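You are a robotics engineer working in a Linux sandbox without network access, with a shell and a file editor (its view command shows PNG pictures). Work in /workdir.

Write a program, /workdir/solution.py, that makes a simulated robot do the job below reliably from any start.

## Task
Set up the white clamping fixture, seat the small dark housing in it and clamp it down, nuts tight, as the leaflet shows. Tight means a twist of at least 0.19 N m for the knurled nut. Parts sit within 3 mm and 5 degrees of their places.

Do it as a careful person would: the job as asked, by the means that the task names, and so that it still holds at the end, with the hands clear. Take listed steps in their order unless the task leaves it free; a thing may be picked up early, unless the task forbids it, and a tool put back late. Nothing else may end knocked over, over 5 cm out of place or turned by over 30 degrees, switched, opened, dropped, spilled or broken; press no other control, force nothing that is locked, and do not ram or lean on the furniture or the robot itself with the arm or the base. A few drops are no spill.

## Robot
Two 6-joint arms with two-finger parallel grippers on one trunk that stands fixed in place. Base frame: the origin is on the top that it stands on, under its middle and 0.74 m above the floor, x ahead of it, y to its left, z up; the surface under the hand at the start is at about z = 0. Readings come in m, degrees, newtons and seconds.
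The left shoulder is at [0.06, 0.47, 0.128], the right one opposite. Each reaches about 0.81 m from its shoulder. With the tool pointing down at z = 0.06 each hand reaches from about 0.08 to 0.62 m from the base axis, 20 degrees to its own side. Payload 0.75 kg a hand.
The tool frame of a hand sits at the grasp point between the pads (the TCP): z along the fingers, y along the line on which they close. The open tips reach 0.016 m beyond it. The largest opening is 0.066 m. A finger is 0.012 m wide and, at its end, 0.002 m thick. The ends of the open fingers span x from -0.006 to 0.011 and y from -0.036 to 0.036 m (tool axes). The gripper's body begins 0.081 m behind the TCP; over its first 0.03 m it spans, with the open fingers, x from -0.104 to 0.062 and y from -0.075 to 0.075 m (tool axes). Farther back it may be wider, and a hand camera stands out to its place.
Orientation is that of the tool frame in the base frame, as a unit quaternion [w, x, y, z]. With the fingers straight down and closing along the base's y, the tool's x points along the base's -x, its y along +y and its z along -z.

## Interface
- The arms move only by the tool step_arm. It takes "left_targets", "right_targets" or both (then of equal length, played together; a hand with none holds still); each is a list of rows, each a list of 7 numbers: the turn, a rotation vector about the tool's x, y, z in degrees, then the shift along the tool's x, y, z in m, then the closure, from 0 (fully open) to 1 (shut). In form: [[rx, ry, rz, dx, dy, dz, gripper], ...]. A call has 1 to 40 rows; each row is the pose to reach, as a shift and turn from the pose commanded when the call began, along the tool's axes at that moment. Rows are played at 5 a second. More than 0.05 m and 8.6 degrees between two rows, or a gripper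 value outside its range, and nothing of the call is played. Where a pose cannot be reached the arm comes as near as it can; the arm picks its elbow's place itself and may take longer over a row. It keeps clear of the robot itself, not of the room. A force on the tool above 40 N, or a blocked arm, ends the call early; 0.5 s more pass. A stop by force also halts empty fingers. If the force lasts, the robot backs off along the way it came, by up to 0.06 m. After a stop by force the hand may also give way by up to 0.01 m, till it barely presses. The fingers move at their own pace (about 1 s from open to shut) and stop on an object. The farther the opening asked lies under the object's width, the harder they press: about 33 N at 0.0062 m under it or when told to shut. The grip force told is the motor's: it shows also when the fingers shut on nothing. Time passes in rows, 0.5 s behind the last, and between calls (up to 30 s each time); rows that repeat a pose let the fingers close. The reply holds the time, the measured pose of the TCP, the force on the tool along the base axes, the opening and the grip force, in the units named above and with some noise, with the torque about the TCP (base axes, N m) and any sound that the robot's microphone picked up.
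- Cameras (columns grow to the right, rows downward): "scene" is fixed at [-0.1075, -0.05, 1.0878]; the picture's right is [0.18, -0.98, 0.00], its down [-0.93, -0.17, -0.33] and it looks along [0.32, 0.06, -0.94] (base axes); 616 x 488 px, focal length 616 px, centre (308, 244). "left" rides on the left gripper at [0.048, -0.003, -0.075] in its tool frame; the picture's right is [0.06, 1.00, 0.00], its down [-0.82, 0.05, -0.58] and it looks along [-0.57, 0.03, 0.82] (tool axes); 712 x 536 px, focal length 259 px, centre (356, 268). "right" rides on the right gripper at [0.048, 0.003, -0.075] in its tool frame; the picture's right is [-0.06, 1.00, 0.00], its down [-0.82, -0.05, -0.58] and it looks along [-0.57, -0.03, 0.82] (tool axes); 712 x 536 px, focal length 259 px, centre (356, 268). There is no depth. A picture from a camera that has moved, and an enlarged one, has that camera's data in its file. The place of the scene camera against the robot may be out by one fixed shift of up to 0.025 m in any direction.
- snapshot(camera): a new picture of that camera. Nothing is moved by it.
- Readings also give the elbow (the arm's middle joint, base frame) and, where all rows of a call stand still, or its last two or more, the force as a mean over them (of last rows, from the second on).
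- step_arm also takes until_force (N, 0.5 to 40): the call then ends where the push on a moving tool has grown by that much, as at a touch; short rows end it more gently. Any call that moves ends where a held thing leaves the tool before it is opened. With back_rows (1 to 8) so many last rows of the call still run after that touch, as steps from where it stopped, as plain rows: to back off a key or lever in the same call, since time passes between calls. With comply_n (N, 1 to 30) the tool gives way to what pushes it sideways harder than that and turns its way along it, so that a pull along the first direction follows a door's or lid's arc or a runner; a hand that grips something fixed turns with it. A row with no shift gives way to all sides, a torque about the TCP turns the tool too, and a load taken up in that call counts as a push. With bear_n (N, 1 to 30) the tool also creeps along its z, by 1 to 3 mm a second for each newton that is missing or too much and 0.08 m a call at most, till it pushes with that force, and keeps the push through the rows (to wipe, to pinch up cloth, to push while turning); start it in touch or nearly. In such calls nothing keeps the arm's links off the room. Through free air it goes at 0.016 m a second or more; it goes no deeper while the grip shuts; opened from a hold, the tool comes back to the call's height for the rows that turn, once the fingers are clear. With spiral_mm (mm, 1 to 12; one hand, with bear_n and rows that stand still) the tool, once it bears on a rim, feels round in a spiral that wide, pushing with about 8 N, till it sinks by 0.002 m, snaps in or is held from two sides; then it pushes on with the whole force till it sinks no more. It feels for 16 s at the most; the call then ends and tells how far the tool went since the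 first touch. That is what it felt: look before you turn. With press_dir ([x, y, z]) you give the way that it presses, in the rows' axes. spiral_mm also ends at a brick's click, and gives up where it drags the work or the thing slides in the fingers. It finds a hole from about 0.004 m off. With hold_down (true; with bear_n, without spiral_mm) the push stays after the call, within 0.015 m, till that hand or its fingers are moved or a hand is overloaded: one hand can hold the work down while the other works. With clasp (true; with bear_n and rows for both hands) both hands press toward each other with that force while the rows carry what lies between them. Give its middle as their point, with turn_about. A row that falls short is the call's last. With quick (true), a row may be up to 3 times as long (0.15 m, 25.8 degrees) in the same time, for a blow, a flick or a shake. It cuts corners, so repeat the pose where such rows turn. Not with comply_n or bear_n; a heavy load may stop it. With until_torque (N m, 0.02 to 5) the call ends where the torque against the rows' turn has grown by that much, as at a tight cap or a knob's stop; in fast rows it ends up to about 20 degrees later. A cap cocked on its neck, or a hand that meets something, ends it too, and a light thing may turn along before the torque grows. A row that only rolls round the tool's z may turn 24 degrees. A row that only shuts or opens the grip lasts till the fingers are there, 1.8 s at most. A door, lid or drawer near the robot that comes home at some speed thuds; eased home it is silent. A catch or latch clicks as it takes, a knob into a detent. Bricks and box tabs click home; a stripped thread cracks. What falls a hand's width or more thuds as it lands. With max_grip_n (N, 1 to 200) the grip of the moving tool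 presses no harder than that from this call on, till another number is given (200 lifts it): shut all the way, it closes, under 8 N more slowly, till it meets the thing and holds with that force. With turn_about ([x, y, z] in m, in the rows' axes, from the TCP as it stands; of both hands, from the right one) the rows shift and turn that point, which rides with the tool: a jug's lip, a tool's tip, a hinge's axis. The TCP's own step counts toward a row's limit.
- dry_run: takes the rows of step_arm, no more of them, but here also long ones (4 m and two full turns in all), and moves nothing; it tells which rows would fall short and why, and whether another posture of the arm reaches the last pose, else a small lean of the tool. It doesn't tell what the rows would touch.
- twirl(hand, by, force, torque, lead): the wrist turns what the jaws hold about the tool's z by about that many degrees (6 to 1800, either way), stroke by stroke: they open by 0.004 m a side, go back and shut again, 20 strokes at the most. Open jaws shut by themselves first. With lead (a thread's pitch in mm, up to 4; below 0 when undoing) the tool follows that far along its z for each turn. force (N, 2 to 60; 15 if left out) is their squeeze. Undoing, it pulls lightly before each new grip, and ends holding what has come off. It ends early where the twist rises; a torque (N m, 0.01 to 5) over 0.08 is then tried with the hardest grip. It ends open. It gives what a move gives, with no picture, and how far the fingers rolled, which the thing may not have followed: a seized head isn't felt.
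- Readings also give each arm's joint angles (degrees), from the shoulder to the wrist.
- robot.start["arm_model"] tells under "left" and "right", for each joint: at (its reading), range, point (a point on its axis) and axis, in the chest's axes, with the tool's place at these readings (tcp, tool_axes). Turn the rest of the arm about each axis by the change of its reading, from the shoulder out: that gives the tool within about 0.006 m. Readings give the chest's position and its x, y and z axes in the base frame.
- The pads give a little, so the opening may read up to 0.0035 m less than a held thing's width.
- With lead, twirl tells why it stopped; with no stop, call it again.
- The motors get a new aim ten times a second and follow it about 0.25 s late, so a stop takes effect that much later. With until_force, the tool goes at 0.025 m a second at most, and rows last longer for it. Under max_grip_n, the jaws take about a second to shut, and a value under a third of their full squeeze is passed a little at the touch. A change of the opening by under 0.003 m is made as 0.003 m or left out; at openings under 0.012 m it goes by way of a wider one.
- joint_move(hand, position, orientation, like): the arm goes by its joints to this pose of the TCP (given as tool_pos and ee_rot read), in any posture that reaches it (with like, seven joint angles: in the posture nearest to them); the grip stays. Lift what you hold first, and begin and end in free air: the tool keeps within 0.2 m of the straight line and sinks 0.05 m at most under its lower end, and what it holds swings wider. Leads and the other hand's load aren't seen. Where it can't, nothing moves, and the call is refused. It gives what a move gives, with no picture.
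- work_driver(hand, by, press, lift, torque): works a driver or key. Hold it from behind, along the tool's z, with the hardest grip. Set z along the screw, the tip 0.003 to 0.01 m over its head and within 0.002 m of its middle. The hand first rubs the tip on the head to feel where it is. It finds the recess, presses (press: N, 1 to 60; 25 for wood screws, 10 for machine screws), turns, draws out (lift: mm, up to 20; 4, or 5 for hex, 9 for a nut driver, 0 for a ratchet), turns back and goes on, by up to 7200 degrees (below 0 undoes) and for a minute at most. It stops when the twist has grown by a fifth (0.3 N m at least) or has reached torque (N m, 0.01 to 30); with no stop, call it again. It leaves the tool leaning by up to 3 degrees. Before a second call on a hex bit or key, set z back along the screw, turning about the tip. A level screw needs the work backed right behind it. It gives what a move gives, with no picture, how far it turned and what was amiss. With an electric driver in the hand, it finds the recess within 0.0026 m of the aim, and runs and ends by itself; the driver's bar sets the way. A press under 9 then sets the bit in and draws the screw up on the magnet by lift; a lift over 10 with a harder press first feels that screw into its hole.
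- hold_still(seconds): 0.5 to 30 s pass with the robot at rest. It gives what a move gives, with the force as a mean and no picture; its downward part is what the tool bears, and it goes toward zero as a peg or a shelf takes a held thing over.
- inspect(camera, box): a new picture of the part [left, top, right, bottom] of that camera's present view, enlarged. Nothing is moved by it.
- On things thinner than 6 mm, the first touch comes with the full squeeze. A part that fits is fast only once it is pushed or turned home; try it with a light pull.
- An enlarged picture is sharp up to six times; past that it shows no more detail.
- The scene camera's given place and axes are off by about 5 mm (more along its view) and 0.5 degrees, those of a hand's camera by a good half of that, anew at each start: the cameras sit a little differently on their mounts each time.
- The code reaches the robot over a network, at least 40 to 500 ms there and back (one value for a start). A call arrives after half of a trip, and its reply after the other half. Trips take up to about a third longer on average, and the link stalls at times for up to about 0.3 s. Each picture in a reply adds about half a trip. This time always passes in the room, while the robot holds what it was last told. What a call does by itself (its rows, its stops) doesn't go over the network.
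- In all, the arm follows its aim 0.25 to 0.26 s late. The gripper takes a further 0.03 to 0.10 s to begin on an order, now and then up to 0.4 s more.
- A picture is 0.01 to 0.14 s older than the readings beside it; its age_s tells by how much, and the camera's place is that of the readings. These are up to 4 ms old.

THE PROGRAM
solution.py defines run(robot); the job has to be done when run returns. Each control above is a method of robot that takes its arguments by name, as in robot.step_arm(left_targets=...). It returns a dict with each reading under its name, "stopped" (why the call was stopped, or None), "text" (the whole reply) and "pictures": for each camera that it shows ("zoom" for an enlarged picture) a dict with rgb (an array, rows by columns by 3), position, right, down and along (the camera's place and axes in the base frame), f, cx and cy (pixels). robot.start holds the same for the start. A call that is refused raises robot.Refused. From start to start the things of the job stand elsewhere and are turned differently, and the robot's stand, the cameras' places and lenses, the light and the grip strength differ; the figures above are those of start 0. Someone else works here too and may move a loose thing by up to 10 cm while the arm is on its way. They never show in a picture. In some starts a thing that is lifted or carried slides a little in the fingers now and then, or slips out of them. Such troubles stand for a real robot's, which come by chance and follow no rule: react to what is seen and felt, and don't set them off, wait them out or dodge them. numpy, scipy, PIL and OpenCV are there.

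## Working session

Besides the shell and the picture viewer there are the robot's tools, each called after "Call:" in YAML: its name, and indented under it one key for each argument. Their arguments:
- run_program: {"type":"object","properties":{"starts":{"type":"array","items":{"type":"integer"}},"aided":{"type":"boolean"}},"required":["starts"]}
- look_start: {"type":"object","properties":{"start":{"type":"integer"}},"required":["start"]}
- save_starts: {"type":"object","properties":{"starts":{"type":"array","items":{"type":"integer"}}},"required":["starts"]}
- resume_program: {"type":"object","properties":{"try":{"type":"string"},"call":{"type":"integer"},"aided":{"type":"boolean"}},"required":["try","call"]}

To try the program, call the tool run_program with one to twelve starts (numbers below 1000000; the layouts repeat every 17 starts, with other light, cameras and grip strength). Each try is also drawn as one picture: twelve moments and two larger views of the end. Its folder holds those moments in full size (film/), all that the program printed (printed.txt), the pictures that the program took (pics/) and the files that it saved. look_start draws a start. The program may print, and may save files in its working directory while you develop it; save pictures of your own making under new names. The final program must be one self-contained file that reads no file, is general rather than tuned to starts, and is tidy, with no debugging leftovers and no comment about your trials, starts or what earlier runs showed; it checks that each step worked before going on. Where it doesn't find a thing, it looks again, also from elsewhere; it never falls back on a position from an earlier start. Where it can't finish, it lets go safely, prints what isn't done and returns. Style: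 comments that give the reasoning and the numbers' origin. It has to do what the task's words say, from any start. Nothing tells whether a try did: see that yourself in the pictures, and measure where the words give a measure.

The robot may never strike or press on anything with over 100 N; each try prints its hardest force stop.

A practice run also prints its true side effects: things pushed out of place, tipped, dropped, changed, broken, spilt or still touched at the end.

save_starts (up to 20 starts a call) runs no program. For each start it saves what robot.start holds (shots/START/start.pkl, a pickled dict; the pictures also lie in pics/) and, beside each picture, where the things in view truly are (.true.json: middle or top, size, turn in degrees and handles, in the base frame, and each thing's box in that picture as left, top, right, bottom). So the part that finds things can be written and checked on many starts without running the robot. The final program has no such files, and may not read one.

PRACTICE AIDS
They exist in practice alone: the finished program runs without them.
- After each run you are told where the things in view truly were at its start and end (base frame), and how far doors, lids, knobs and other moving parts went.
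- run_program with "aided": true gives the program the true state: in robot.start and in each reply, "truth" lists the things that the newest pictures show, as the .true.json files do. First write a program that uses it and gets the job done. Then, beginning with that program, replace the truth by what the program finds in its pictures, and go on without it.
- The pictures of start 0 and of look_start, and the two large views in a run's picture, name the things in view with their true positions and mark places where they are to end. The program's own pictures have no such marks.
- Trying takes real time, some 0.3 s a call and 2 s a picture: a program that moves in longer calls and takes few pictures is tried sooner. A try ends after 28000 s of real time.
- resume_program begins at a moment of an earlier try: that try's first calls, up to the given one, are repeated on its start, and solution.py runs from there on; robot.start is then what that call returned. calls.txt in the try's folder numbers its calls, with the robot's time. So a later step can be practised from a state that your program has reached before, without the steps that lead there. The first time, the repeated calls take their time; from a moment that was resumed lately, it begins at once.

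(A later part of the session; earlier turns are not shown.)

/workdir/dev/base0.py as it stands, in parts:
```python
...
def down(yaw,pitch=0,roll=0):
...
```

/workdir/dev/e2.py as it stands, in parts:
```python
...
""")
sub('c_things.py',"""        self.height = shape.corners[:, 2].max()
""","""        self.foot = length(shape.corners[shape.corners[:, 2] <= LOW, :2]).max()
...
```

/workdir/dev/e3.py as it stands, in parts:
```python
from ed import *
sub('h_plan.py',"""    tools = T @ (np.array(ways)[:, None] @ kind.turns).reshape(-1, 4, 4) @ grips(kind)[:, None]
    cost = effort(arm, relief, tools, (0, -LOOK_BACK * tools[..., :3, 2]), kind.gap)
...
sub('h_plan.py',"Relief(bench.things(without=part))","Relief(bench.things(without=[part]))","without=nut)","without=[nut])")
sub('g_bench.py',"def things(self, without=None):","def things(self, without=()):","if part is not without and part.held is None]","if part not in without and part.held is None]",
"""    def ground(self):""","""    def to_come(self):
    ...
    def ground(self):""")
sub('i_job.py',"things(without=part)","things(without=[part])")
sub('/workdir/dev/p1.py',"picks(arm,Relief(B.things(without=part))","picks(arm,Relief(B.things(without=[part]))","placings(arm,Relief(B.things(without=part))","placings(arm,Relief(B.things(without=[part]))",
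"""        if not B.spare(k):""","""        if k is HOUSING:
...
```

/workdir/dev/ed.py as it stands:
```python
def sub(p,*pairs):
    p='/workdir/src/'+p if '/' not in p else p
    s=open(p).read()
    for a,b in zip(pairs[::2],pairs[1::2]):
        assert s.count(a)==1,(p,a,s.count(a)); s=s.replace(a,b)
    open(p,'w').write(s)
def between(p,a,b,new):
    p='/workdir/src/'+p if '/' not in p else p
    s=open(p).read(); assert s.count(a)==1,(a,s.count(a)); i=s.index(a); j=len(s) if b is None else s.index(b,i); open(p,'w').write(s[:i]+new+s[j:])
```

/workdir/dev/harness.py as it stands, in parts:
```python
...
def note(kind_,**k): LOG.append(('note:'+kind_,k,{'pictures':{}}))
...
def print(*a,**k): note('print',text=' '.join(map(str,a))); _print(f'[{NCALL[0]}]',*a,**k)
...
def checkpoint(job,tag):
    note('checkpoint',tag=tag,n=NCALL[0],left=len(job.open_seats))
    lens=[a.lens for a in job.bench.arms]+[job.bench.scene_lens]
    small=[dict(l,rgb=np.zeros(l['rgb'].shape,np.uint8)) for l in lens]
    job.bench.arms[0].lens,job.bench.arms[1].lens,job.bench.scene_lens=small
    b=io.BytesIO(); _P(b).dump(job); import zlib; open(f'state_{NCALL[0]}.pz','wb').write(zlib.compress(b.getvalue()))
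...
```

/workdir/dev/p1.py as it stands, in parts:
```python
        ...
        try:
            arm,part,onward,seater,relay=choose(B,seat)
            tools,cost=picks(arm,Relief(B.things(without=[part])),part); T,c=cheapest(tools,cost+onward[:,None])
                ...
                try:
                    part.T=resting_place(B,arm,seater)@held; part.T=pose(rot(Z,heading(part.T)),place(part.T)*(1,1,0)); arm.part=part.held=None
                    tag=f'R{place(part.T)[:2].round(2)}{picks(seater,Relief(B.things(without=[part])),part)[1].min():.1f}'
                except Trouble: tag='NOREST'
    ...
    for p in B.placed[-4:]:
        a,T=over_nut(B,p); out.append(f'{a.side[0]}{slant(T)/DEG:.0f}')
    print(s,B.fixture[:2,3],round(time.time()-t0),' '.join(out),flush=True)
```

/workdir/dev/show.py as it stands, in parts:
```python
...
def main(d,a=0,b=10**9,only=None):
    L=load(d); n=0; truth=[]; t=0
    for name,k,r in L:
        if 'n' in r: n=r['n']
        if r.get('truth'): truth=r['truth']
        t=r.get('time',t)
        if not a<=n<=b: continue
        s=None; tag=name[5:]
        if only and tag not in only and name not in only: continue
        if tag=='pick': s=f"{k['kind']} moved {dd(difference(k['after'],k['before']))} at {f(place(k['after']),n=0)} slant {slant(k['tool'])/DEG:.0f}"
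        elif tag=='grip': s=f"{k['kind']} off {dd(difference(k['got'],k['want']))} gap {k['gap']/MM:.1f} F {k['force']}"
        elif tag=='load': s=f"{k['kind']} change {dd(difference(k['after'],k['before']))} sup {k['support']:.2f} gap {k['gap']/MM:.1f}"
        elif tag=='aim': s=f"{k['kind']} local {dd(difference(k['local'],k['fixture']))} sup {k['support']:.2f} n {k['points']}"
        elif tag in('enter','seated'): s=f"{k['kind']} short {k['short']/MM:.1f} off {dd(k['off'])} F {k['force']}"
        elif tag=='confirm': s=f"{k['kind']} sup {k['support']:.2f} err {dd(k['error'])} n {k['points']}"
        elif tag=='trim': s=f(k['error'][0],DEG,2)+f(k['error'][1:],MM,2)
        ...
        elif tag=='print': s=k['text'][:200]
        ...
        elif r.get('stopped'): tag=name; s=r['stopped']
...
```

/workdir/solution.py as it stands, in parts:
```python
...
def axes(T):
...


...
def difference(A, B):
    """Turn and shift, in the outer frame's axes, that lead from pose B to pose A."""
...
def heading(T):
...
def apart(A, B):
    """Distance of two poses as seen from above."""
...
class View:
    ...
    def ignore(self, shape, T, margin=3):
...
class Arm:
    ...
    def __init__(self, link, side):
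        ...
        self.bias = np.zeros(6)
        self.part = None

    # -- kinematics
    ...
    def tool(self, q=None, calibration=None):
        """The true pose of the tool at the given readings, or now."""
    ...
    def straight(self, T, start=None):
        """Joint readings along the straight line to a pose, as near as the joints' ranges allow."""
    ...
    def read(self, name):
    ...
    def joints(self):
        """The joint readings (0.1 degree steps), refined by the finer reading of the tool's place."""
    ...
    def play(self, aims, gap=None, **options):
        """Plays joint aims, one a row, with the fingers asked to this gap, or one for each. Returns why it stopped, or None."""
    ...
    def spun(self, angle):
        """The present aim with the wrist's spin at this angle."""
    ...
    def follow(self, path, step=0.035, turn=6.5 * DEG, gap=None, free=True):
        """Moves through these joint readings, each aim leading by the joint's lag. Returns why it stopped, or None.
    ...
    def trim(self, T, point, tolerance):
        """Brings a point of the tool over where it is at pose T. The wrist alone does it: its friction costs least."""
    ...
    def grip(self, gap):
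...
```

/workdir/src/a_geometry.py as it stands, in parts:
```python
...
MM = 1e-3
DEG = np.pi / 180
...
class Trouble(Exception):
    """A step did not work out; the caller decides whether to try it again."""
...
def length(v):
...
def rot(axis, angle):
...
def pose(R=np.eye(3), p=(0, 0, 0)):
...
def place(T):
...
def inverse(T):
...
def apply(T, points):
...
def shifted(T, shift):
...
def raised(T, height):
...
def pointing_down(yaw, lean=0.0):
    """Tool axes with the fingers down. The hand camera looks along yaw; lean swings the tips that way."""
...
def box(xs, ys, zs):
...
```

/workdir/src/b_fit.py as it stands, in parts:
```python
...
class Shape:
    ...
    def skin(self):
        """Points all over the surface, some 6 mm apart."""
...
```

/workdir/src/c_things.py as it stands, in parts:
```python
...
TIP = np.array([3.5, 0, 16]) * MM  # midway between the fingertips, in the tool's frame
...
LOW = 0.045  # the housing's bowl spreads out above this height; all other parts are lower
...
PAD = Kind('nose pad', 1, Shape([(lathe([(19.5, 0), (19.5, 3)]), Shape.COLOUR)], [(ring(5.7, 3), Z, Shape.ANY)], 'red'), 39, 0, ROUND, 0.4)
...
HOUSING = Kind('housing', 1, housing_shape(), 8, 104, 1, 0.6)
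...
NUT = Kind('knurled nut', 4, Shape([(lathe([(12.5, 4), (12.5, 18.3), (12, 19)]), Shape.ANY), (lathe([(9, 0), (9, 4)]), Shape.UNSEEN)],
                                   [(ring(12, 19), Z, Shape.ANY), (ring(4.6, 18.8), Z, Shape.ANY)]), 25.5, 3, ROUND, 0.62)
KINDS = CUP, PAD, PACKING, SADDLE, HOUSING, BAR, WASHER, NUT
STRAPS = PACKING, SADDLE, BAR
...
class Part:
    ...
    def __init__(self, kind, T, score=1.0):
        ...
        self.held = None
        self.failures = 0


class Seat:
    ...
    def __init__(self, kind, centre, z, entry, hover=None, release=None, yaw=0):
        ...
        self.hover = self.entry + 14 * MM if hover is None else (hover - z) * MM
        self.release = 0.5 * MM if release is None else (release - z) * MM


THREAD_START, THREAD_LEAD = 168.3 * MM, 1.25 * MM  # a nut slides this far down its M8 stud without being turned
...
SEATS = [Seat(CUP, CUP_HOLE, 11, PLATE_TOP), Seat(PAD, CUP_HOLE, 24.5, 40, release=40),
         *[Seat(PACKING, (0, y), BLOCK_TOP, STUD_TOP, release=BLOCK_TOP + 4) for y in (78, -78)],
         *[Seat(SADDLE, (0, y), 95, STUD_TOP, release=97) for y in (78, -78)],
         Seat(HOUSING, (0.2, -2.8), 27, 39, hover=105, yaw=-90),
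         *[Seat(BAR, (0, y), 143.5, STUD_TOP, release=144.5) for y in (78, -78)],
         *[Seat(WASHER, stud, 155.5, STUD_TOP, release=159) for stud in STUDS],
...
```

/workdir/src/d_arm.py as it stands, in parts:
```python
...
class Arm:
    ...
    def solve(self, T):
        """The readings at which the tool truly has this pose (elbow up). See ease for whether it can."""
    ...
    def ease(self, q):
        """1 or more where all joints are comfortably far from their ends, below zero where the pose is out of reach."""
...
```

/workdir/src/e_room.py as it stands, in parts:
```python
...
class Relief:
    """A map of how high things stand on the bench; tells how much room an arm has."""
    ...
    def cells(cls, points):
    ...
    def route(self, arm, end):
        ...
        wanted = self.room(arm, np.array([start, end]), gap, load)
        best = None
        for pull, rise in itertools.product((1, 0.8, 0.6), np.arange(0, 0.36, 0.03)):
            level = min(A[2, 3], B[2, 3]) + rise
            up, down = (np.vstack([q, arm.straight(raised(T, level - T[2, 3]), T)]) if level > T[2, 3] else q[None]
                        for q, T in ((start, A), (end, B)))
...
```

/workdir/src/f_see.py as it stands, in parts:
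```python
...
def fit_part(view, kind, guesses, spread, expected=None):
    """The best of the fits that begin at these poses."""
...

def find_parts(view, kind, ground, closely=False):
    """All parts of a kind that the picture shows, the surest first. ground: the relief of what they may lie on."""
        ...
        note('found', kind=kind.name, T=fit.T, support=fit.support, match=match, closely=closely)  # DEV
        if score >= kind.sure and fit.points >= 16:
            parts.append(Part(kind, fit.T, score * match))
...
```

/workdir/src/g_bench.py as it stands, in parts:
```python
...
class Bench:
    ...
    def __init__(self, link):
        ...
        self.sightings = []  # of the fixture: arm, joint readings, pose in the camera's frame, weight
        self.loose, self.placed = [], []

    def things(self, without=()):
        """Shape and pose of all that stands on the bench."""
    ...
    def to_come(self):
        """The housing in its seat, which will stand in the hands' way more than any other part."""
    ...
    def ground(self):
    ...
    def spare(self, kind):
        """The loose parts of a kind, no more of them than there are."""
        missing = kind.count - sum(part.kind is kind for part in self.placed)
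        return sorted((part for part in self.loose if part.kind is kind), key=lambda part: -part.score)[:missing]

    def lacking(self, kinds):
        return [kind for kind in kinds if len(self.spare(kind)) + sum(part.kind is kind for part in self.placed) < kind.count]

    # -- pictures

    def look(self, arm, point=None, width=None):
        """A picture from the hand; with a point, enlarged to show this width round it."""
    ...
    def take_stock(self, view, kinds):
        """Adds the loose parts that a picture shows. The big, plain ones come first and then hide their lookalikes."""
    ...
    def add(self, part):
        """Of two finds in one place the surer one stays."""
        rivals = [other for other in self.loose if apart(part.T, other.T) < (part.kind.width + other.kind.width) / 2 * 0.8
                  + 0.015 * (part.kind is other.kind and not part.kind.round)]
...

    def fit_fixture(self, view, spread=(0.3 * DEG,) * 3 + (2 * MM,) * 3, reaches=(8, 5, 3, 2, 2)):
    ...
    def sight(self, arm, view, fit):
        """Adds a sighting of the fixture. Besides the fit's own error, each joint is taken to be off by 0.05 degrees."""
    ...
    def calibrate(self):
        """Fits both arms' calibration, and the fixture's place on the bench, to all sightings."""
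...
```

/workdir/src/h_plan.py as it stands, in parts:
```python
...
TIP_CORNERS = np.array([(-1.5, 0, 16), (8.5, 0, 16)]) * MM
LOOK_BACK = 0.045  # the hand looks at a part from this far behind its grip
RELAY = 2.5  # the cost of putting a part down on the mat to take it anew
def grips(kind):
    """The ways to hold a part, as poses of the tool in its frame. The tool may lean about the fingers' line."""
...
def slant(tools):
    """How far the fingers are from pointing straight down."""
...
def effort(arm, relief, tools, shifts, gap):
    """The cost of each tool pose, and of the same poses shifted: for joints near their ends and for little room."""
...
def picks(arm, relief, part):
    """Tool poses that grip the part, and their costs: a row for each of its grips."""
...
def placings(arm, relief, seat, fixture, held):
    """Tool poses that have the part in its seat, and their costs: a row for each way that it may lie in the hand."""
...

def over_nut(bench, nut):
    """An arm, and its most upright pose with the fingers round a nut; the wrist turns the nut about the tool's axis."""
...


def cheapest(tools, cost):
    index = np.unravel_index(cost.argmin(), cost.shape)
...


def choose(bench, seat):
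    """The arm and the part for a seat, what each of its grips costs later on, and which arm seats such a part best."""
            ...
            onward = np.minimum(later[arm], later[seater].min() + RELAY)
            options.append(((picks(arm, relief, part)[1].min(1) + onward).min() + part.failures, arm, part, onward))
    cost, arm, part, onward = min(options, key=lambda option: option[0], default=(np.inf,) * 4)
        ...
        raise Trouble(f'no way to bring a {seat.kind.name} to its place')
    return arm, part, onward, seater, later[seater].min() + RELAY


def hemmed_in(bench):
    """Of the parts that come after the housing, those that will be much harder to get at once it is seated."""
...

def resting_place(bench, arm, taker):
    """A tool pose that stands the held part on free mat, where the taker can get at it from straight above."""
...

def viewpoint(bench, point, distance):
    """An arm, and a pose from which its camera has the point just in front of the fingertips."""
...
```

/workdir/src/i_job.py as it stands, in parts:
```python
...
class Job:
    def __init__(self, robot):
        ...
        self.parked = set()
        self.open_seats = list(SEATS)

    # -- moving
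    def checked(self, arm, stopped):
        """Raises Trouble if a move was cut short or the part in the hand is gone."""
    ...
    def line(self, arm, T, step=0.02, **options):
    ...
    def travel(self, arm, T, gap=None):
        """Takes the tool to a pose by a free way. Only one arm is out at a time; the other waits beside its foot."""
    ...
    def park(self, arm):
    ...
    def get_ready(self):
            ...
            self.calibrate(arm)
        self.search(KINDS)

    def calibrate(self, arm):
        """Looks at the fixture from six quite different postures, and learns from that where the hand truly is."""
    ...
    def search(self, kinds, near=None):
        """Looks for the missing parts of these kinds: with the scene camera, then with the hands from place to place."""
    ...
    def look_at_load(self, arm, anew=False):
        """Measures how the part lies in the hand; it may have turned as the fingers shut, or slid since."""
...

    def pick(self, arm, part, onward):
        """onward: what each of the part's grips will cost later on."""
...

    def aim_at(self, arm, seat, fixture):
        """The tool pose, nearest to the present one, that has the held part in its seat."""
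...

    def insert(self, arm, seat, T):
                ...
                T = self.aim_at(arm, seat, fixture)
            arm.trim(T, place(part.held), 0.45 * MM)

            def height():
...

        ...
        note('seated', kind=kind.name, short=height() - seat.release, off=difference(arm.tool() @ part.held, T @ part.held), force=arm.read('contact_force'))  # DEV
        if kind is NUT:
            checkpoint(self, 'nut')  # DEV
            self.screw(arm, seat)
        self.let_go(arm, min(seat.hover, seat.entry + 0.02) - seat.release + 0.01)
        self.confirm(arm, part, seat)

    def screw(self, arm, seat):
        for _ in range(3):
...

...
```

```bash
cd /workdir/dev; cat > e4.py <<'E'
from ed import *
between('h_plan.py',"def over_nut(","def cheapest(",'''def round_stud(bench, nut, z, arms):
    """Of these arms the best, and its most upright pose with the fingertips at this level round a nut's stud."""
    relief, middle, options = Relief(bench.things(without=[nut])), np.r_[nut.T[:2, 3], z + 0.008], []
    for arm in arms:
        R = pointing_down(np.arctan2(*(middle - arm.shoulder)[1::-1]), np.arange(0, 25) * DEG)
        tools = pose(R, middle - 0.008 * R[..., 2])
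        options.append((arm, *cheapest(tools, effort(arm, relief, tools, [0], NUT.gap) + (slant(tools) / (5 * DEG)) ** 2)))
    arm, T, cost = min(options, key=lambda option: option[2])
    if not np.isfinite(cost):
        raise Trouble('no hand gets at a nut from above')
    return arm, T


''')
sub('h_plan.py',"return arm, part, onward, seater, later[seater].min() + RELAY","return arm, part, onward, seater, later[seater]")
between('h_plan.py',"def resting_place(","def viewpoint(",'''def resting_place(bench, arm, taker, onward=0):
    """A tool pose that stands the held part on free mat, where the taker can get at it with a grip that suits it later on."""
    part, relief, later = arm.part, Relief(bench.things()), Relief(bench.things() + bench.to_come())
    kind = part.kind
    spots = box(np.arange(0.08, 0.5, 0.01), np.arange(-0.42, 0.43, 0.01), [0])
    from_any, from_tall = (cv2.distanceTransform((later.maps[0] <= level).astype(np.uint8), cv2.DIST_L2, 5)[tuple(later.cells(spots).T)]
                           * later.CELL for level in (0, LOW - 0.01))
    free = np.minimum(from_any - (kind.foot + kind.width / 2) / 2, from_tall - kind.size / 2)
    crowded = np.where(free < 0.006, np.inf, 2 * np.clip(1 - free / 0.04, 0, 1) ** 2 + np.clip(1.5 - from_tall / 0.08, 0, 1) ** 2)
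    rough = crowded + length(spots - place(part.T))
    for hand in (arm, taker):
        outward = np.arctan2(*(spots - hand.shoulder)[:, 1::-1].T)
        rough += np.clip(1.5 - hand.ease(hand.solve(pose(pointing_down(outward), spots + 0.06 * Z))), 0, None)

    # A strap that lies rolled in the hand needn't be set down level: from up to 50 degrees it falls flat.
    rolls = np.array([0, 15, -15, 30, -30, 42, -42, 50, -50] if kind in STRAPS else [0]) * DEG
    yaws = pose(rot(Z, np.arange(0, 360, 15) * DEG))
    tools = yaws @ pose(rot(X, rolls))[:, None] @ inverse(part.held)
    lowest = np.vstack([apply(part.held, kind.shape.corners), *[TIP_CORNERS + k * arm.gap / 2 * Y for k in (1, -1)]])
    tools = raised(tools, -apply(tools, lowest)[..., 2].min(-1))
    extra = (rolls[:, None] / (25 * DEG)) ** 2 + (tools[..., 2, 1] / np.sin(25 * DEG)) ** 2
    takes = yaws[:1 if kind.round else None, None, None] @ kind.turns[:, None] @ grips(kind)
    footprint = kind.shape.skin[kind.shape.skin[:, 2] < LOW] * (1, 1, 0)
    options = []
    while len(options) < 8 and np.isfinite(rough.min()):
        best = rough.argmin()
        spot, cost = spots[best], crowded[best] + length(spots[best] - place(part.T))
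        rough[length(spots - spot) < 0.015] = np.inf
        under = later.maps[3][tuple(np.moveaxis(later.cells(apply(yaws, footprint) + spot), -1, 0))]  # with 6 mm to spare
        there = shifted(tools, spot)
        cost = cost + np.where(under.any(1), np.inf, 0) + extra + effort(arm, relief, there, (0, 0.03 * Z), kind.width + 9 * MM)
        if np.isfinite(cost.min()):
            taking = effort(taker, later, shifted(takes, spot), (0, 0.03 * Z), kind.gap) + (slant(takes) / (30 * DEG)) ** 2
            options.append(cheapest(there, cost + (taking + np.minimum(onward, 2 * RELAY)).min((1, 2))))
            options = [option for option in options if np.isfinite(option[1])]
    if not options:
        raise Trouble(f'no place to put the {kind.name} down')
    return min(options, key=lambda option: option[1])[0]


''')
sub('/workdir/dev/p1.py',"arm,part,onward,seater,relay=choose(B,seat)","arm,part,onward,seater,later=choose(B,seat); relay=later.min()+RELAY","resting_place(B,arm,seater)@held","resting_place(B,arm,seater,later)@held",
"{picks(seater,Relief(B.things(without=[part])),part)[1].min():.1f}","{(picks(seater,Relief(B.things(without=[part])),part)[1].min(1)+later).min():.1f}","over_nut(B,p)","round_stud(B,p,.166,B.arms)")
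E
python e4.py; python p1.py 1 5 6 7 8 10 12 14 15 | cut -c1-620
```

```text
1 [ 0.27  -0.162] 15 cup:l3.6/inf s13/13R[0.19 0.13]2.2 pad:r1.8/1.4 s18/18 piece:r0.5/0.3 s0/0 piece:r0.7/2.4 s7/7 saddle:l2.8/inf s0/0R[0.24 0.22]6.6 saddle:l8.0/inf s46/46R[0.21 0.21]6.1 MOVE clamp bar 0.7 to [ 0.46 -0.34] housing:r0.5/0.3 s8/8 bar:r0.1/0.1 s0/0 bar:r6.1/9.5 s39/39R[ 0.13 -0.3 ]0.2 washer:r0.4/0.2 s6/6 washer:r1.2/0.4 s9/9 washer:r1.7/1.1 s18/18 washer:l3.5/inf s24/24R[0.22 0.15]1.9 nut:r0.7/0.1 s3/3 nut:l1.7/1.3 s18/18 nut:r6.2/6.1 s44/44R[ 0.41 -0.35]0.1 nut:none(0.1) r0 r0 r0 r0
5 [ 0.37  -0.112] 15 cup:l3.5/inf s0/0R[0.22 0.19]5.4 pad:l3.1/inf s0/0R[0.28 0.06]0.8 piece:r1.9/4.2 s9/9R[ 0.19 -0.16]0.7 piece:l3.3/inf s7/7R[0.28 0.04]0.5 saddle:l3.1/inf s0/0R[0.28 0.04]0.8 saddle:l3.2/inf s13/13R[0.22 0.13]1.6 housing:r0.5/0.4 s8/8 bar:r0.7/0.5 s6/6 bar:r1.3/1.1 s7/7 washer:r0.5/0.4 s9/9 washer:r0.2/0.1 s3/3 washer:l2.6/inf s0/0R[0.26 0.06]0.1 washer:l2.6/inf s0/0R[0.26 0.06]0.1 nut:r1.0/0.6 s13/13 nut:r0.6/0.1 s3/3 nut:r2.4/0.6 s13/13 nut:none(0.1) r4 r0 r0 r0
6 [ 0.32  -0.112] 17 cup:l2.6/2.2 s18/18 pad:l2.3/1.9 s18/18 piece:r1.7/4.2 s9/9R[ 0.49 -0.35]0.4 piece:r5.7/inf s19/19R[ 0.49 -0.35]0.4 saddle:l2.9/inf s0/0R[0.24 0.08]0.6 saddle:r3.4/inf s17/17R[ 0.49 -0.35]0.4 housing:r0.5/0.4 s8/8 bar:r0.8/0.6 s9/9 bar:r1.3/1.3 s11/11 washer:r0.6/0.3 s0/0 washer:r0.6/0.2 s6/6 washer:l2.9/inf s13/13R[0.23 0.06]0.3 washer:l4.9/inf s37/37R[0.23 0.06]0.3 nut:r0.1/0.1 s3/3 nut:l0.7/0.6 s9/9 nut:r1.5/0.6 s13/13 nut:none(0.1) r0 r0 r0 r0
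7 [ 0.37  -0.062] 9 cup:l2.5/1.6 s18/18 pad:l1.2/1.0 s13/13 piece:l1.6/1.4 s13/13 piece:l2.9/inf s0/0R[0.22 0.03]0.6 saddle:l1.4/1.3 s9/9 saddle:l3.0/inf s0/0R[0.23 0.05]0.5 housing:r0.4/0.4 s8/8 bar:r3.3/2.6 s24/24 bar:r0.3/0.2 s0/0 washer:l0.9/0.7 s13/13 washer:l0.3/0.3 s6/6 washer:r0.2/0.1 s0/0 washer:l2.6/inf s6/6R[0.24 0.08]0.3 nut:r1.8/1.4 s18/18 nut:r0.8/0.6 s13/13 nut:r0.9/0.2 s6/6 nut:none(0.1) l6 l1 r0 r0
8 [ 0.37  -0.162] 11 cup:r1.4/0.8 s9/9 pad:l3.1/inf s0/0R[ 0.23 -0.05]0.7 piece:r0.3/0.3 s0/0 piece:r4.6/6.7 s31/31R[0.26 0.01]0.4 saddle:l2.8/inf s0/0R[0.26 0.01]0.3 saddle:l2.9/inf s0/0R[0.24 0.02]0.4 housing:r0.5/0.3 s8/8 bar:r0.2/0.1 s0/0 bar:r0.6/1.1 s7/7 washer:r0.3/0.2 s3/3 washer:r0.3/0.3 s6/6 washer:r0.5/0.2 s3/3 washer:l2.7/inf s0/0R[0.26 0.05]0.2 nut:r0.1/0.1 s0/0 nut:r0.2/0.1 s0/0 nut:l2.6/inf s0/0R[0.26 0.05]0.1 nut:none(0.1) r0 r0 r0 r0
10 [ 0.37  -0.262] 8 cup:r3.6/2.5 s24/24 pad:r1.1/0.7 s9/9 piece:r0.4/0.3 s0/0 piece:r0.4/0.3 s0/0 saddle:r0.4/0.3 s0/0 saddle:r2.1/inf s14/14R[ 0.26 -0.08]0.3 housing:r0.5/0.3 s8/8 bar:r0.1/0.1 s0/0 bar:r0.8/0.4 s9/9 washer:r0.2/0.1 s0/0 washer:r0.4/0.2 s6/6 washer:r0.8/0.7 s13/13 washer:r1.1/0.7 s13/13 nut:r0.3/0.1 s0/0 nut:r0.3/0.2 s6/6 nut:r2.6/1.1 s18/18 nut:none(0.1) r0 r0 r0 r0
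12 [ 0.37  -0.062] 9 cup:l1.8/1.6 s13/13 pad:l1.2/1.0 s13/13 piece:l1.7/1.4 s13/13 piece:l3.0/inf s0/0R[0.24 0.08]0.5 saddle:l1.4/1.2 s9/9 saddle:r1.7/4.3 s11/11R[ 0.22 -0.08]0.4 housing:r0.4/0.4 s8/8 bar:r3.2/2.6 s24/24 bar:r0.4/0.2 s3/3 washer:l0.9/0.7 s13/13 washer:l0.3/0.2 s6/6 washer:l2.6/inf s0/0R[0.23 0.03]0.2 washer:r3.3/2.0 s24/24 nut:l1.6/1.0 s13/13 nut:r0.8/0.6 s13/13 nut:l3.7/inf s30/30R[0.24 0.08]0.3 nut:none(0.1) l6 l1 r0 r0
14 [ 0.37  -0.062] 10 cup:l1.8/1.6 s13/13 pad:l1.2/1.0 s13/13 piece:l1.6/1.4 s13/13 piece:l2.9/inf s0/0R[0.23 0.03]0.4 saddle:l1.5/1.2 s9/9 saddle:l3.3/inf s9/9R[0.24 0.07]0.4 housing:r0.4/0.3 s8/8 bar:r3.5/inf s3/3R[0.24 0.07]1.2 bar:r0.2/0.1 s0/0 washer:l0.9/0.7 s13/13 washer:l0.9/0.5 s9/9 washer:r0.2/0.1 s0/0 washer:l4.3/5.3 s37/37R[0.23 0.05]0.2 nut:l1.0/0.7 s13/13 nut:r1.0/0.8 s13/13 nut:r0.2/0.1 s3/3 nut:none(0.1) l6 l1 r0 r0
15 [ 0.37  -0.062] 8 cup:r0.9/0.8 s9/9 pad:l1.2/1.0 s13/13 piece:l1.6/1.4 s13/13 piece:l2.9/inf s0/0R[0.23 0.01]0.4 saddle:l1.4/1.3 s9/9 saddle:r0.9/2.5 s8/8 housing:r0.4/0.3 s8/8 bar:r3.4/2.7 s24/24 bar:r0.2/0.2 s3/3 washer:l0.9/0.7 s13/13 washer:l0.3/0.3 s6/6 washer:r0.6/0.4 s9/9 washer:l3.3/inf s24/24R[0.23 0.05]0.2 nut:l0.9/0.8 s13/13 nut:r0.9/0.7 s13/13 nut:r0.2/0.1 s0/0 nut:none(0.1) l6 l1 r0 r0
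```

```bash
cd /workdir/dev; cat > e5.py <<'E'
from ed import *
sub('c_things.py',"""        self.failures = 0
""","""        self.doubts = 0  # how often a close look has found nothing here
        self.handicap = {}  # for each arm, what speaks against its taking this part
""",
"""        self.release = 0.5 * MM if release is None else (release - z) * MM
""","""        self.release = 0.5 * MM if release is None else (release - z) * MM
        self.part = None
""")
sub('c_things.py',"        self.part = None\n","")
sub('h_plan.py',".min() + part.failures, arm",".min() + part.handicap.get(arm, 0) + 6 * part.doubts, arm")
sub('g_bench.py',"""        self.loose, self.placed = [], []
""","""        self.loose, self.placed = [], []
        self.mistaken = []  # finds that a close look did not bear out
""",
"""key=lambda part: -part.score)[:missing]
""","""key=lambda part: (part.doubts, -part.score))[:missing]
""",
"""        return [kind for kind in kinds if len(self.spare(kind)) + sum(part.kind is kind for part in self.placed) < kind.count]
""","""        return [kind for kind in kinds
                if sum(part.kind is kind and not part.doubts for part in self.spare(kind) + self.placed) < kind.count]
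""",
"""        rivals = [other""","""        part.doubts = sum(other.kind is part.kind and apart(other.T, part.T) < 0.012 for other in self.mistaken)
        part.score *= 0.5 ** part.doubts
        rivals = [other""")
sub('f_see.py',"def find_parts(view, kind, ground, closely=False):","def find_parts(view, kind, ground, closely=False, lenience=0):",
"if score >= kind.sure and","if score >= kind.sure - lenience and")
sub('e_room.py',"""            level = min(A[2, 3], B[2, 3]) + rise
""","""            level = lowest + rise
""","""        best = None
""","""        best, lowest = None, min(A[2, 3], B[2, 3])
        if apart(A, B) > 0.1:
            lowest = max(lowest, 0.085)  # over any small part that the pictures have missed
""")
between('i_job.py',"    def pick(self","    def aim_at(",'''    def look_closely(self, arm, part):
        """Renews the pose of the part in front of the hand."""
        bench, kind = self.bench, part.kind
        view = bench.look(arm, apply(part.T, kind.height * Z), kind.size + 0.04)
        found = [seen for seen in find_parts(view, kind, bench.ground(), True, 0.2 * (kind.sure > 0.55)) if apart(seen.T, part.T) < 0.025]
        if not found and kind is HOUSING:
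            found = [seen for seen in [fit_part(view, kind, [part.T], [0.02, 0.02, 0.1, 0.005, 0.005, 0.004])] if seen.support > 0.6]
        if not found:
            bench.loose.remove(part)
            bench.mistaken.append(part)
            self.lost_near = place(part.T) * (1, 1, 0)
            bench.take_stock(bench.look(arm), [kind])
            raise Trouble(f'the {kind.name} is not where it was seen')
        note('pick', kind=kind.name, before=part.T, after=found[0].T, tool=arm.tool())  # DEV
        part.T, part.doubts, part.score = found[0].T, 0, max(part.score, 1)

    def come_down(self, arm, z):
        """Lowers the fingertips to this level, and eases off if they press on what lies there."""
        for _ in range(2):
            drop = apply(arm.tool(), TIP)[2] - z
            if drop > 1.2 * MM and arm.read('contact_force')[2] < 6:
                arm.line(raised(arm.tool(), -drop), 0.008, free=False)
        for _ in range(3):
            if arm.read('contact_force')[2] > 14:  # more than the joints' friction shows
                arm.line(raised(arm.tool(), 0.5 * MM), free=False)

    def pick(self, arm, part, onward):
        """onward: what each of the part's grips will cost later on."""
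        bench, kind = self.bench, part.kind
        for attempt in range(3):
            tools, cost = picks(arm, Relief(bench.things(without=[part])), part)
            T, cost = cheapest(tools, cost + onward[:, None])
            if not np.isfinite(cost):
                raise Trouble(f'the {arm.side} hand can not get at the {kind.name}')
            behind = T @ pose(p=-LOOK_BACK * Z)
            move = difference(behind, arm.tool())
            if attempt and length(move[3:]) < 0.015 and length(move[:3]) < 12 * DEG:
                break
            self.travel(arm, behind, arm.OPENING if kind is HOUSING else kind.gap)
            self.look_closely(arm, part)
        # Stop just over the part, correct, then go down.
        over = kind.height - kind.tips + 3 * MM
        self.line(arm, raised(T, over), gap=kind.gap)
        arm.trim(raised(T, over), TIP, 0.7 * MM if kind.round else 1.2 * MM)
        self.come_down(arm, apply(T, TIP)[2])
        part.handicap[arm] = part.handicap.get(arm, 0) + 0.5
        if arm.grip(kind.width - 4 * MM if kind is PAD else 0):
            arm.line(raised(arm.tool(), 1 * MM), free=False)
            arm.grip(kind.width - 4 * MM if kind is PAD else 0)
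        note('grip', kind=kind.name, want=T, got=arm.tool(), gap=arm.gap, force=arm.read('grasp_force'), F=arm.read('contact_force'))  # DEV
        if not 0.3 * min(kind.width, 0.012) < arm.gap < kind.width + 5 * MM or arm.read('grasp_force') < 3:
            raise Trouble(f'the fingers shut to {arm.gap / MM:.0f} mm on the {kind.name}')
        held = inverse(arm.tool()) @ part.T
        middle = apply(held, kind.height / 2 * Z) if kind is not HOUSING else apply(held, apply(inverse(part.T) @ T, TIP))
        arm.part, part.held = part, shifted(held, -middle[1] * Y)
        self.line(arm, raised(arm.tool(), 0.015), 0.008, free=False)
        self.line(arm, raised(arm.tool(), 0.03 if kind is HOUSING else 0.015))
        self.look_at_load(arm, anew=True)

    def let_go(self, arm, rise):
        """Opens the fingers a little and draws them up."""
        part, arm.part = arm.part, None
        part.T, part.held = arm.tool() @ part.held, None
        arm.grip(HOUSING.gap if part.kind is HOUSING else min(arm.gap + 9 * MM, arm.OPENING))
        self.line(arm, raised(arm.tool(), rise), free=False)
        return part

    def put_down(self, arm, taker, onward=0):
        T = resting_place(self.bench, arm, taker, onward)
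        self.travel(arm, raised(T, 0.025))
        held = arm.part.held
        self.look_at_load(arm)
        T = T @ held @ inverse(arm.part.held)
        T = raised(T, -min(apply(T @ arm.part.held, arm.part.kind.shape.corners)[:, 2].min(), apply(T, TIP_CORNERS)[:, 2].min()))
        self.line(arm, raised(T, 0.008), 0.01)
        self.come_down(arm, apply(T, TIP)[2])
        part = self.let_go(arm, 0.03)
        part.T = pose(rot(Z, heading(part.T)), place(part.T) * (1, 1, 0))
        part.handicap = {arm: 0 if taker is arm else 10}

''')
sub('i_job.py',"""            arm.trim(T, place(part.held), 0.45 * MM)
""","""            # Later tries feel round the place, in case the pictures are misread in the same way each time.
            arm.trim(shifted(T, (attempt > 1) * 1.2 * MM * rot(Z, 2.1 * attempt) @ X), place(part.held), 0.45 * MM)
""","""        if kind is NUT:
            checkpoint(self, 'nut')  # DEV
            self.screw(arm, seat)
""","")
between('i_job.py',"    def screw(self",None,'''    def locate(self, arm, part, goal):
        """Fits a part that has been let go near this pose. The fixture, seen from the same spot, refines the calibration."""
        bench, kind = self.bench, part.kind
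        arm.grip(arm.OPENING)
        view = bench.look(arm)
        view.ignore(kind.shape, bench.fixture @ goal)
        fit = bench.fit_fixture(view)
        if fit.support > 0.6 and fit.points > 100:
            bench.sight(arm, view, fit)
            bench.calibrate()
        goal = bench.fixture @ goal
        view = bench.look(arm, apply(goal, kind.height * Z), min(1.15 * kind.size + 0.02, 0.17))
        fit = fit_part(view, kind, [goal], [0.05, 0.05, 0.03, 0.001, 0.001, 0.004])
        note('confirm', kind=kind.name, support=fit.support, error=difference(fit.T, goal), points=fit.points)  # DEV
        return fit

    def confirm(self, arm, part, seat):
        """Checks in a picture that the part is in its seat."""
        bench, kind = self.bench, seat.kind
        goal = raised(seat.T, THREAD_START - seat.T[2, 3]) if kind is NUT else seat.T
        part.T = bench.fixture @ goal
        fit = self.locate(arm, part, goal)
        error = difference(fit.T, bench.fixture @ goal)
        bench.loose.remove(part)
        if kind is not PAD and (fit.support < 0.3 or length(error[3:]) > 4 * MM):
            print('unconfirmed', kind.name, round(fit.support, 2), (error / MM).round(1))  # DEV
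        part.T = bench.fixture @ goal
        bench.placed.append(part)
        self.seated[seat] = part

    def fill(self, seat):
        """Brings one part to its seat, by way of the mat if no single grip does for both ends."""
        bench, kind = self.bench, seat.kind
        for _ in range(4):
            if all(part.doubts for part in bench.spare(kind)):
                self.search([kind], self.lost_near)
            arm, part, onward, seater, later = choose(bench, seat)
            self.pick(arm, part, onward)
            T, cost = cheapest(*placings(arm, Relief(bench.things()), seat, bench.fixture, part.held[None]))
            note('plan', kind=kind.name, side=arm.side, cost=cost, relay=later.min() + RELAY, slant=slant(T))  # DEV
            if cost <= later.min() + RELAY + 0.5:
                return self.insert(arm, seat, T)
            self.put_down(arm, seater, later)
        raise Trouble(f'no grip of the {kind.name} suits its place')

    def clear_the_way(self):
        for arm, part in hemmed_in(self.bench):
            self.pick(arm, part, np.zeros(len(grips(part.kind))))
            self.put_down(arm, arm)

    # -- nuts

    def turn_nut(self, nut, angle, twist, extra=0):
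        """Turns a nut down by this angle, or till it takes this twist and then by the extra angle. Returns whether it did take it.

        The wrist alone turns, stroke by stroke, while the nut slides down between the pads. (The robot's own twirl
        lets this soft arm sink with every stroke.)
        """
        arm, T = round_stud(self.bench, nut, THREAD_START - 2 * MM, self.bench.arms)
        _, above = round_stud(self.bench, nut, THREAD_START + NUT.height + 8 * MM, [arm])
        self.travel(arm, above, NUT.gap)
        arm.trim(above, TIP * Z, 1.2 * MM)
        self.line(arm, T, 0.008)
        arm.trim(T, 0.008 * Z, 0.7 * MM)
        end, stopped = 160 * DEG, None
        while angle > DEG and not stopped:
            self.checked(arm, arm.play([arm.aim] + [arm.spun(-end)] * 3, [NUT.gap] * 3 + [0]))
            if abs(arm.gap - NUT.width) > 5 * MM:
                raise Trouble(f'the fingers shut to {arm.gap / MM:.0f} mm on a nut')
            stopped = arm.play([arm.spun(min(angle - end, end - extra))], until_torque=twist)
            stroke = arm.joints()[5] + end
            angle -= stroke
            nut.T = raised(nut.T, -THREAD_LEAD * stroke / (2 * np.pi))
            note('stroke', left=angle / DEG, tip=apply(arm.tool(), TIP * Z) / MM, slant=slant(arm.tool()) / DEG, gap=arm.gap / MM, F=arm.read('contact_force'), M=arm.read('moment')[2])  # DEV
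        if stopped and 'torque' not in stopped:
            self.checked(arm, stopped)
        if stopped and extra:
            self.checked(arm, arm.play(np.linspace(arm.aim, arm.spun(arm.aim[5] + extra), 5)[1:]))
            note('extra', gap=arm.gap / MM, F=arm.read('contact_force'), M=arm.read('moment')[2])  # DEV
        arm.grip(NUT.gap)
        self.checked(arm, arm.follow(arm.straight(pose(axes(above) @ rot(Z, arm.joints()[5] - arm.solve(above)[5]), place(above))), 0.015, free=False))
        return arm, bool(stopped)

    def run_down(self, seat):
        """A bar rocks on the housing's tube. So its first nut only goes down to where the bar is level; the second draws it tight."""
        nut, level = self.seated[seat], seat.T[2, 3]
        second = sum(other.kind is NUT and other.T[1, 3] == seat.T[1, 3] for other in self.seated) == 2
        for _ in range(3):
            way = nut.T[2, 3] - level + 3 * MM * second
            arm, tight = self.turn_nut(nut, 2 * np.pi * way / THREAD_LEAD, 0.22)
            fit = self.locate(arm, nut, inverse(self.bench.fixture) @ nut.T)
            note('nut', z=nut.T[2, 3] / MM, seen=fit.T[2, 3] / MM, tight=tight)  # DEV
            if fit.support > 0.4 and abs(fit.T[2, 3] - nut.T[2, 3]) > 1.5 * MM:
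                nut.T = raised(nut.T, fit.T[2, 3] - nut.T[2, 3])
            if nut.T[2, 3] < level + (2.5 * MM if tight else 1 * MM) and (tight or not second):
                return
        raise Trouble('a nut does not go down')

    def tighten(self, seat):
        """0.19 N m are asked for. Stopping at 0.27 leaves room for the reading's error, and a last 15 degrees add some 0.1."""
        if not self.turn_nut(self.seated[seat], 900 * DEG, 0.27, 15 * DEG)[1]:
            raise Trouble('a nut does not get tight')

    # -- the whole job

    def recover(self):
        """Frees the hands after a step has gone wrong."""
        for arm in self.bench.arms:
            if arm not in self.parked:
                if arm.part is None:
                    arm.grip(min(arm.gap + 0.012, arm.OPENING))
                arm.line(raised(arm.tool(), 0.03), free=False)
                if arm.part is not None:
                    self.put_down(arm, arm)

    def persist(self, step, *arguments, tries=5):
        for attempt in range(tries):
            try:
                if attempt:
                    self.recover()
                return step(*arguments)
            except Trouble as trouble:
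                if attempt == tries - 1:
                    raise
                print(f'Trying again: {trouble}.')

    def work(self):
        while self.steps:
            checkpoint(self, self.steps[0][0])  # DEV
            _, step, *arguments = self.steps[0]
            self.persist(getattr(self, step), *arguments)
            self.steps.pop(0)
        for arm in self.bench.arms:
            self.park(arm)


def run(robot):
    job = Job(robot)
    try:
        job.work()
    except Trouble as trouble:
        print(f'Not done: {trouble}.')
''')
sub('i_job.py',"""        self.open_seats = list(SEATS)
""","""        self.seated = {}
        self.lost_near = None
        self.steps = [('find the fixture and the parts', 'get_ready')]
        for seat in SEATS:
            if seat.kind is HOUSING:
                self.steps.append(('make room round the housing', 'clear_the_way'))
            self.steps.append((f'put on a {seat.kind.name}', 'fill', seat))
            if seat.kind is NUT:
                self.steps.append(('run a nut down', 'run_down', seat))
        self.steps += [('tighten a nut', 'tighten', seat) for seat in SEATS if seat.kind is NUT]
""","""        self.search(KINDS)
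""","""        self.search(KINDS)
        note('stock', parts=[(p.kind.name, p.T, p.score) for p in bench.loose], fixture=bench.fixture)  # DEV
""")
sub('/workdir/dev/harness.py',"left=len(job.open_seats)","left=len(job.steps)")
sub('/workdir/dev/show.py',"""F {k['force']}"
        elif tag=='load'""","""F {k['force']} {k.get('F')}"
        elif tag=='load'""")
E
python e5.py; cd ..; dev/build.sh; python -m pyflakes solution.py 2>&1 | head
```

```text
python3.13: No module named pyflakes
```

Call:
run_program:
  starts: [3,9]
  aided: true

```text
start 3: the program ran to its end; ended at 201 s after 116 calls; force stops 0; side effects: fx cup is still touched; picture: runs/017_start3/film.png
truly, at the start (base frame, m): locating cup middle [0.174, 0.196, 0.015], turned 34.0 degrees; nose pad middle [0.45, 0.195, 0.024], turned -90.0 degrees; small axle housing middle [0.374, -0.298, 0.06], turned -34.0 degrees; brass packing piece middle [0.342, 0.136, 0.011], turned -75.0 degrees; vee saddle middle [0.23, -0.028, 0.012], turned -122.0 degrees; clamp bar middle [0.173, 0.095, 0.006], turned 141.0 degrees; brass packing piece middle [0.325, 0.226, 0.003], turned -68.0 degrees; vee saddle middle [0.112, 0.291, 0.012], turned 19.0 degrees; clamp bar middle [0.245, -0.11, 0.006], turned -98.0 degrees; thick washer middle [0.376, 0.282, 0.003], turned 111.0 degrees; thick washer middle [0.499, 0.297, 0.003], turned -152.0 degrees; thick washer middle [0.387, 0.077, 0.003], turned 4.0 degrees; thick washer middle [0.429, 0.307, 0.003], turned -132.0 degrees; knurled nut middle [0.229, -0.204, 0.01], turned 18.0 degrees; knurled nut middle [0.179, -0.18, 0.01], turned 179.0 degrees; knurled nut middle [0.212, -0.316, 0.01], turned 67.0 degrees
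truly, at the end (base frame, m): locating cup middle [0.181, 0.202, 0.04], turned 37.0 degrees; nose pad middle [0.45, 0.195, 0.024], turned -90.0 degrees; small axle housing middle [0.374, -0.298, 0.06], turned -34.0 degrees; brass packing piece middle [0.342, 0.136, 0.011], turned -75.0 degrees; vee saddle middle [0.23, -0.028, 0.012], turned -122.0 degrees; clamp bar middle [0.173, 0.095, 0.006], turned 141.0 degrees; brass packing piece middle [0.325, 0.226, 0.003], turned -68.0 degrees; vee saddle middle [0.112, 0.291, 0.012], turned 19.0 degrees; clamp bar middle [0.245, -0.11, 0.006], turned -98.0 degrees; thick washer middle [0.376, 0.282, 0.003], turned 111.0 degrees; thick washer middle [0.499, 0.297, 0.003], turned -152.0 degrees; thick washer middle [0.387, 0.077, 0.003], turned 4.0 degrees; thick washer middle [0.429, 0.307, 0.003], turned -132.0 degrees; knurled nut middle [0.229, -0.204, 0.01], turned 18.0 degrees; knurled nut middle [0.179, -0.18, 0.01], turned 179.0 degrees; knurled nut middle [0.212, -0.316, 0.01], turned 67.0 degrees
[50] Trying again: no free way for the arm.
[66] Trying again: no free way for the arm.
[82] Trying again: no free way for the arm.
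[100] Trying again: no free way for the arm.
[116] Not done: no free way for the arm.

start 9: the program ran to its end; ended at 1307 s after 714 calls; force stops 0; side effects: none; picture: runs/017_start9/film.png
truly, at the start (base frame, m): locating cup middle [0.17, 0.121, 0.015], turned -166.0 degrees; nose pad middle [0.45, 0.095, 0.024], turned -90.0 degrees; small axle housing middle [0.359, -0.322, 0.068], turned 0.0 degrees; brass packing piece middle [0.316, 0.035, 0.01], turned -84.0 degrees; vee saddle middle [0.458, -0.2, 0.012], turned -12.0 degrees; clamp bar middle [0.233, -0.218, 0.006], turned -22.0 degrees; brass packing piece middle [0.296, 0.082, 0.008], turned -88.0 degrees; vee saddle middle [0.304, -0.017, 0.012], turned -71.0 degrees; clamp bar middle [0.194, -0.113, 0.006], turned -103.0 degrees; thick washer middle [0.265, -0.083, 0.003], turned 110.0 degrees; thick washer middle [0.054, 0.168, 0.003], turned 121.0 degrees; thick washer middle [0.252, 0.174, 0.003], turned -110.0 degrees; thick washer middle [0.314, 0.134, 0.003], turned 58.0 degrees; knurled nut middle [0.116, -0.103, 0.01], turned -35.0 degrees; knurled nut middle [0.099, -0.344, 0.01], turned 139.0 degrees; knurled nut middle [0.283, -0.411, 0.01], turned -121.0 degrees
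truly, at the end (base frame, m): locating cup middle [0.362, -0.17, 0.026], turned 0.0 degrees; nose pad middle [0.361, -0.17, 0.026], turned -24.0 degrees; small axle housing middle [0.369, -0.163, 0.087], turned -90.0 degrees; brass packing piece middle [0.37, -0.239, 0.092], turned -90.0 degrees; vee saddle middle [0.37, -0.239, 0.107], turned -90.0 degrees; clamp bar middle [0.37, -0.239, 0.151], turned -90.0 degrees; brass packing piece middle [0.369, -0.083, 0.092], turned -90.0 degrees; vee saddle middle [0.369, -0.083, 0.107], turned -90.0 degrees; clamp bar middle [0.37, -0.083, 0.149], turned -90.0 degrees; thick washer middle [0.341, -0.239, 0.162], turned 142.0 degrees; thick washer middle [0.399, -0.239, 0.156], turned -98.0 degrees; thick washer middle [0.341, -0.083, 0.161], turned -88.0 degrees; knurled nut middle [0.116, -0.103, 0.01], turned -35.0 degrees; knurled nut middle [0.099, -0.344, 0.01], turned 139.0 degrees; knurled nut middle [0.341, -0.083, 0.174], turned -89.0 degrees; knurled nut middle [0.399, -0.083, 0.167], turned 85.0 degrees
[322] unconfirmed thick washer 0.85 [ 1.041e+02 -4.000e+00 -2.300e+00  1.000e-01  8.000e-01 -4.400e+00]
[462] unconfirmed knurled nut 0.93 [ -2.8  13.1 -19.9  -0.7  -2.8   5.6]
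[563] Trying again: a nut does not go down.
[604] Trying again: a nut does not go down.
[643] Trying again: a nut does not go down.
[675] Trying again: the right arm stopped: stopped in row 6 (right hand): the held thing left the tool; the commanded pose is now the measured one.
[714] Not done: a nut does not go down.
```

```bash
cd /workdir/dev; python show.py 017_start9 290 720 confirm enter stroke nut print extra | cut -c1-170; python show.py 017_start3 40 60 | cut -c1-170
```

```text
291 enter clamp bar short 1.5 off (0.1,-0.2,0.0)(0.3,-0.1,22.0) F [1.5, 0.9, -0.7]
297 confirm clamp bar sup 0.91 err (-0.2,-1.8,-0.0)(-0.7,0.2,1.9) n 304
316 enter thick washer short -1.3 off (-0.4,0.0,-0.3)(0.7,0.0,7.2) F [1.4, 2.1, 1.0]
322 confirm thick washer sup 0.85 err (6.0,-0.2,-0.1)(0.1,0.8,-4.4) n 268
322 print unconfirmed thick washer 0.85 [ 1.041e+02 -4.000e+00 -2.300e+00  1.000e-01  8.000e-01 -4.400e+00]
338 enter thick washer short 8.0 off (1.6,-0.6,-0.2)(1.7,3.5,16.5) F [0.2, 0.7, 6.4]
344 enter thick washer short 1.9 off (-0.0,-0.4,0.1)(0.7,0.3,10.4) F [0.6, 1.2, 0.3]
350 confirm thick washer sup 0.75 err (-0.4,2.9,0.0)(-0.8,-1.7,0.2) n 251
387 enter thick washer short 7.1 off (0.5,-1.3,-0.2)(0.9,-0.0,15.6) F [-3.0, -2.0, 6.7]
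392 enter thick washer short 1.0 off (-0.0,-0.4,-0.1)(-0.2,-0.0,9.5) F [1.1, -0.6, 0.5]
398 confirm thick washer sup 0.72 err (0.5,0.8,1.1)(0.6,-0.1,0.2) n 272
434 enter thick washer short -0.2 off (0.1,-0.7,-0.2)(0.2,-0.2,8.3) F [1.2, 1.0, 1.4]
440 confirm thick washer sup 0.84 err (-0.3,-3.3,0.1)(-0.9,-0.0,0.3) n 267
457 enter knurled nut short 0.6 off (-0.2,-0.2,-0.2)(-0.1,-0.3,7.6) F [1.1, 2.9, 1.5]
462 confirm knurled nut sup 0.93 err (-0.2,0.8,-1.1)(-0.7,-2.8,5.6) n 532
462 print unconfirmed knurled nut 0.93 [ -2.8  13.1 -19.9  -0.7  -2.8   5.6]
467 stroke left=2070.785 tip=[395.519 -82.951 167.806] slant=0.79 gap=23.2 F=[2.9 2.3 0.6] M=0.03
469 stroke left=1751.654 tip=[395.669 -83.268 169.651] slant=0.827 gap=23.2 F=[ 2.9  3.2 -0.2] M=0.05
471 stroke left=1432.028 tip=[395.564 -83.398 168.386] slant=0.702 gap=23.2 F=[ 1.   0.8 -0.6] M=0.05
473 stroke left=1112.842 tip=[395.143 -84.279 168.462] slant=0.516 gap=23.2 F=[1.4 3.6 3. ] M=0.07
475 stroke left=793.716 tip=[395.375 -83.482 168.096] slant=0.629 gap=23.2 F=[ 0.7 -0.1 -0.8] M=0.06
477 stroke left=474.608 tip=[395.6   -83.408 169.574] slant=0.888 gap=23.2 F=[3.3 3.4 4.3] M=0.05
479 stroke left=155.606 tip=[395.448 -83.563 169.07 ] slant=0.746 gap=23.2 F=[0.8 0.2 0.4] M=0.03
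481 stroke left=0.884 tip=[395.027 -84.254 168.916] slant=0.505 gap=23.2 F=[-2.7 -2.8  0.3] M=0.08
486 confirm knurled nut sup 0.90 err (3.1,-0.5,-0.1)(0.0,-0.3,2.6) n 512
41 checkpoint put on a locating cup left 26 t 82.3
43 pick locating cup moved (-0.1,0.1,1.4)(-0.5,-0.2,0.2) at (172,197,0) slant 9
44 trim (-0.22)(1.15,-0.79)
45 trim (0.12)(0.38,-0.23)
47 grip locating cup off (-0.2,0.1,-0.1)(-0.3,0.0,-0.2) gap 53.5 F 32.4 [-0.4, -0.7, 1.0]
50 load locating cup change (-0.1,0.0,0.2)(0.3,0.0,-0.1) sup 0.84 gap 53.5
50 plan locating cup left cost 1.4 relay 3.2 slant 9
50 print Trying again: no free way for the arm.
53 load locating cup change (0.1,-0.0,0.0)(-0.0,-0.0,0.0) sup 0.83 gap 53.5
59 pick locating cup moved (-0.1,0.1,-0.3)(0.1,0.2,0.4) at (179,202,0) slant 9
60 trim (0.29)(0.98,0.53)Traceback (most recent call last):
  File "/workdir/dev/show.py", line 30, in <module>
    A=sys.argv[1:]; main(A[0],int(A[1]) if len(A)>1 else 0,int(A[2]) if len(A)>2 else 10**9,A[3:] or None)
                    ~~~~^^^^^^^^^^^^^^^^^^^^^^^^^^^^^^^^^^^^^^^^^^^^^^^^^^^^^^^^^^^^^^^^^^^^^^^^^^^^^^^^^^
  File "/workdir/dev/show.py", line 26, in main
    elif name.startswith('note:') and tag not in('lag','found','view','cal','stock','fingers'): s=' '.join(f'{a}={np.round(v,3) if not isinstance(v,(str,type(None))) else v}' for a,v in k.items())
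                                                                                                  ~~~~~~~~^^^^^^^^^^^^^^^^^^^^^^^^^^^^^^^^^^^^^^^^^^^^^^^^^^^^^^^^^^^^^^^^^^^^^^^^^^^^^^^^^^^^^^^^^^
  File "/workdir/dev/show.py", line 26, in <genexpr>
    elif name.startswith('note:') and tag not in('lag','found','view','cal','stock','fingers'): s=' '.join(f'{a}={np.round(v,3) if not isinstance(v,(str,type(None))) else v}' for a,v in k.items())
                                                                                                                  ~~~~~~~~^^^^^
    return _wrapfunc(a, 'round', decimals=decimals, out=out)
    return _wrapit(obj, method, *args, **kwds)
    result = getattr(arr, method)(*args, **kwds)
numpy._core._exceptions._UFuncOutputCastingError: Cannot cast ufunc 'multiply' output from dtype('float64') to dtype('bool') with casting rule 'same_kind'
```

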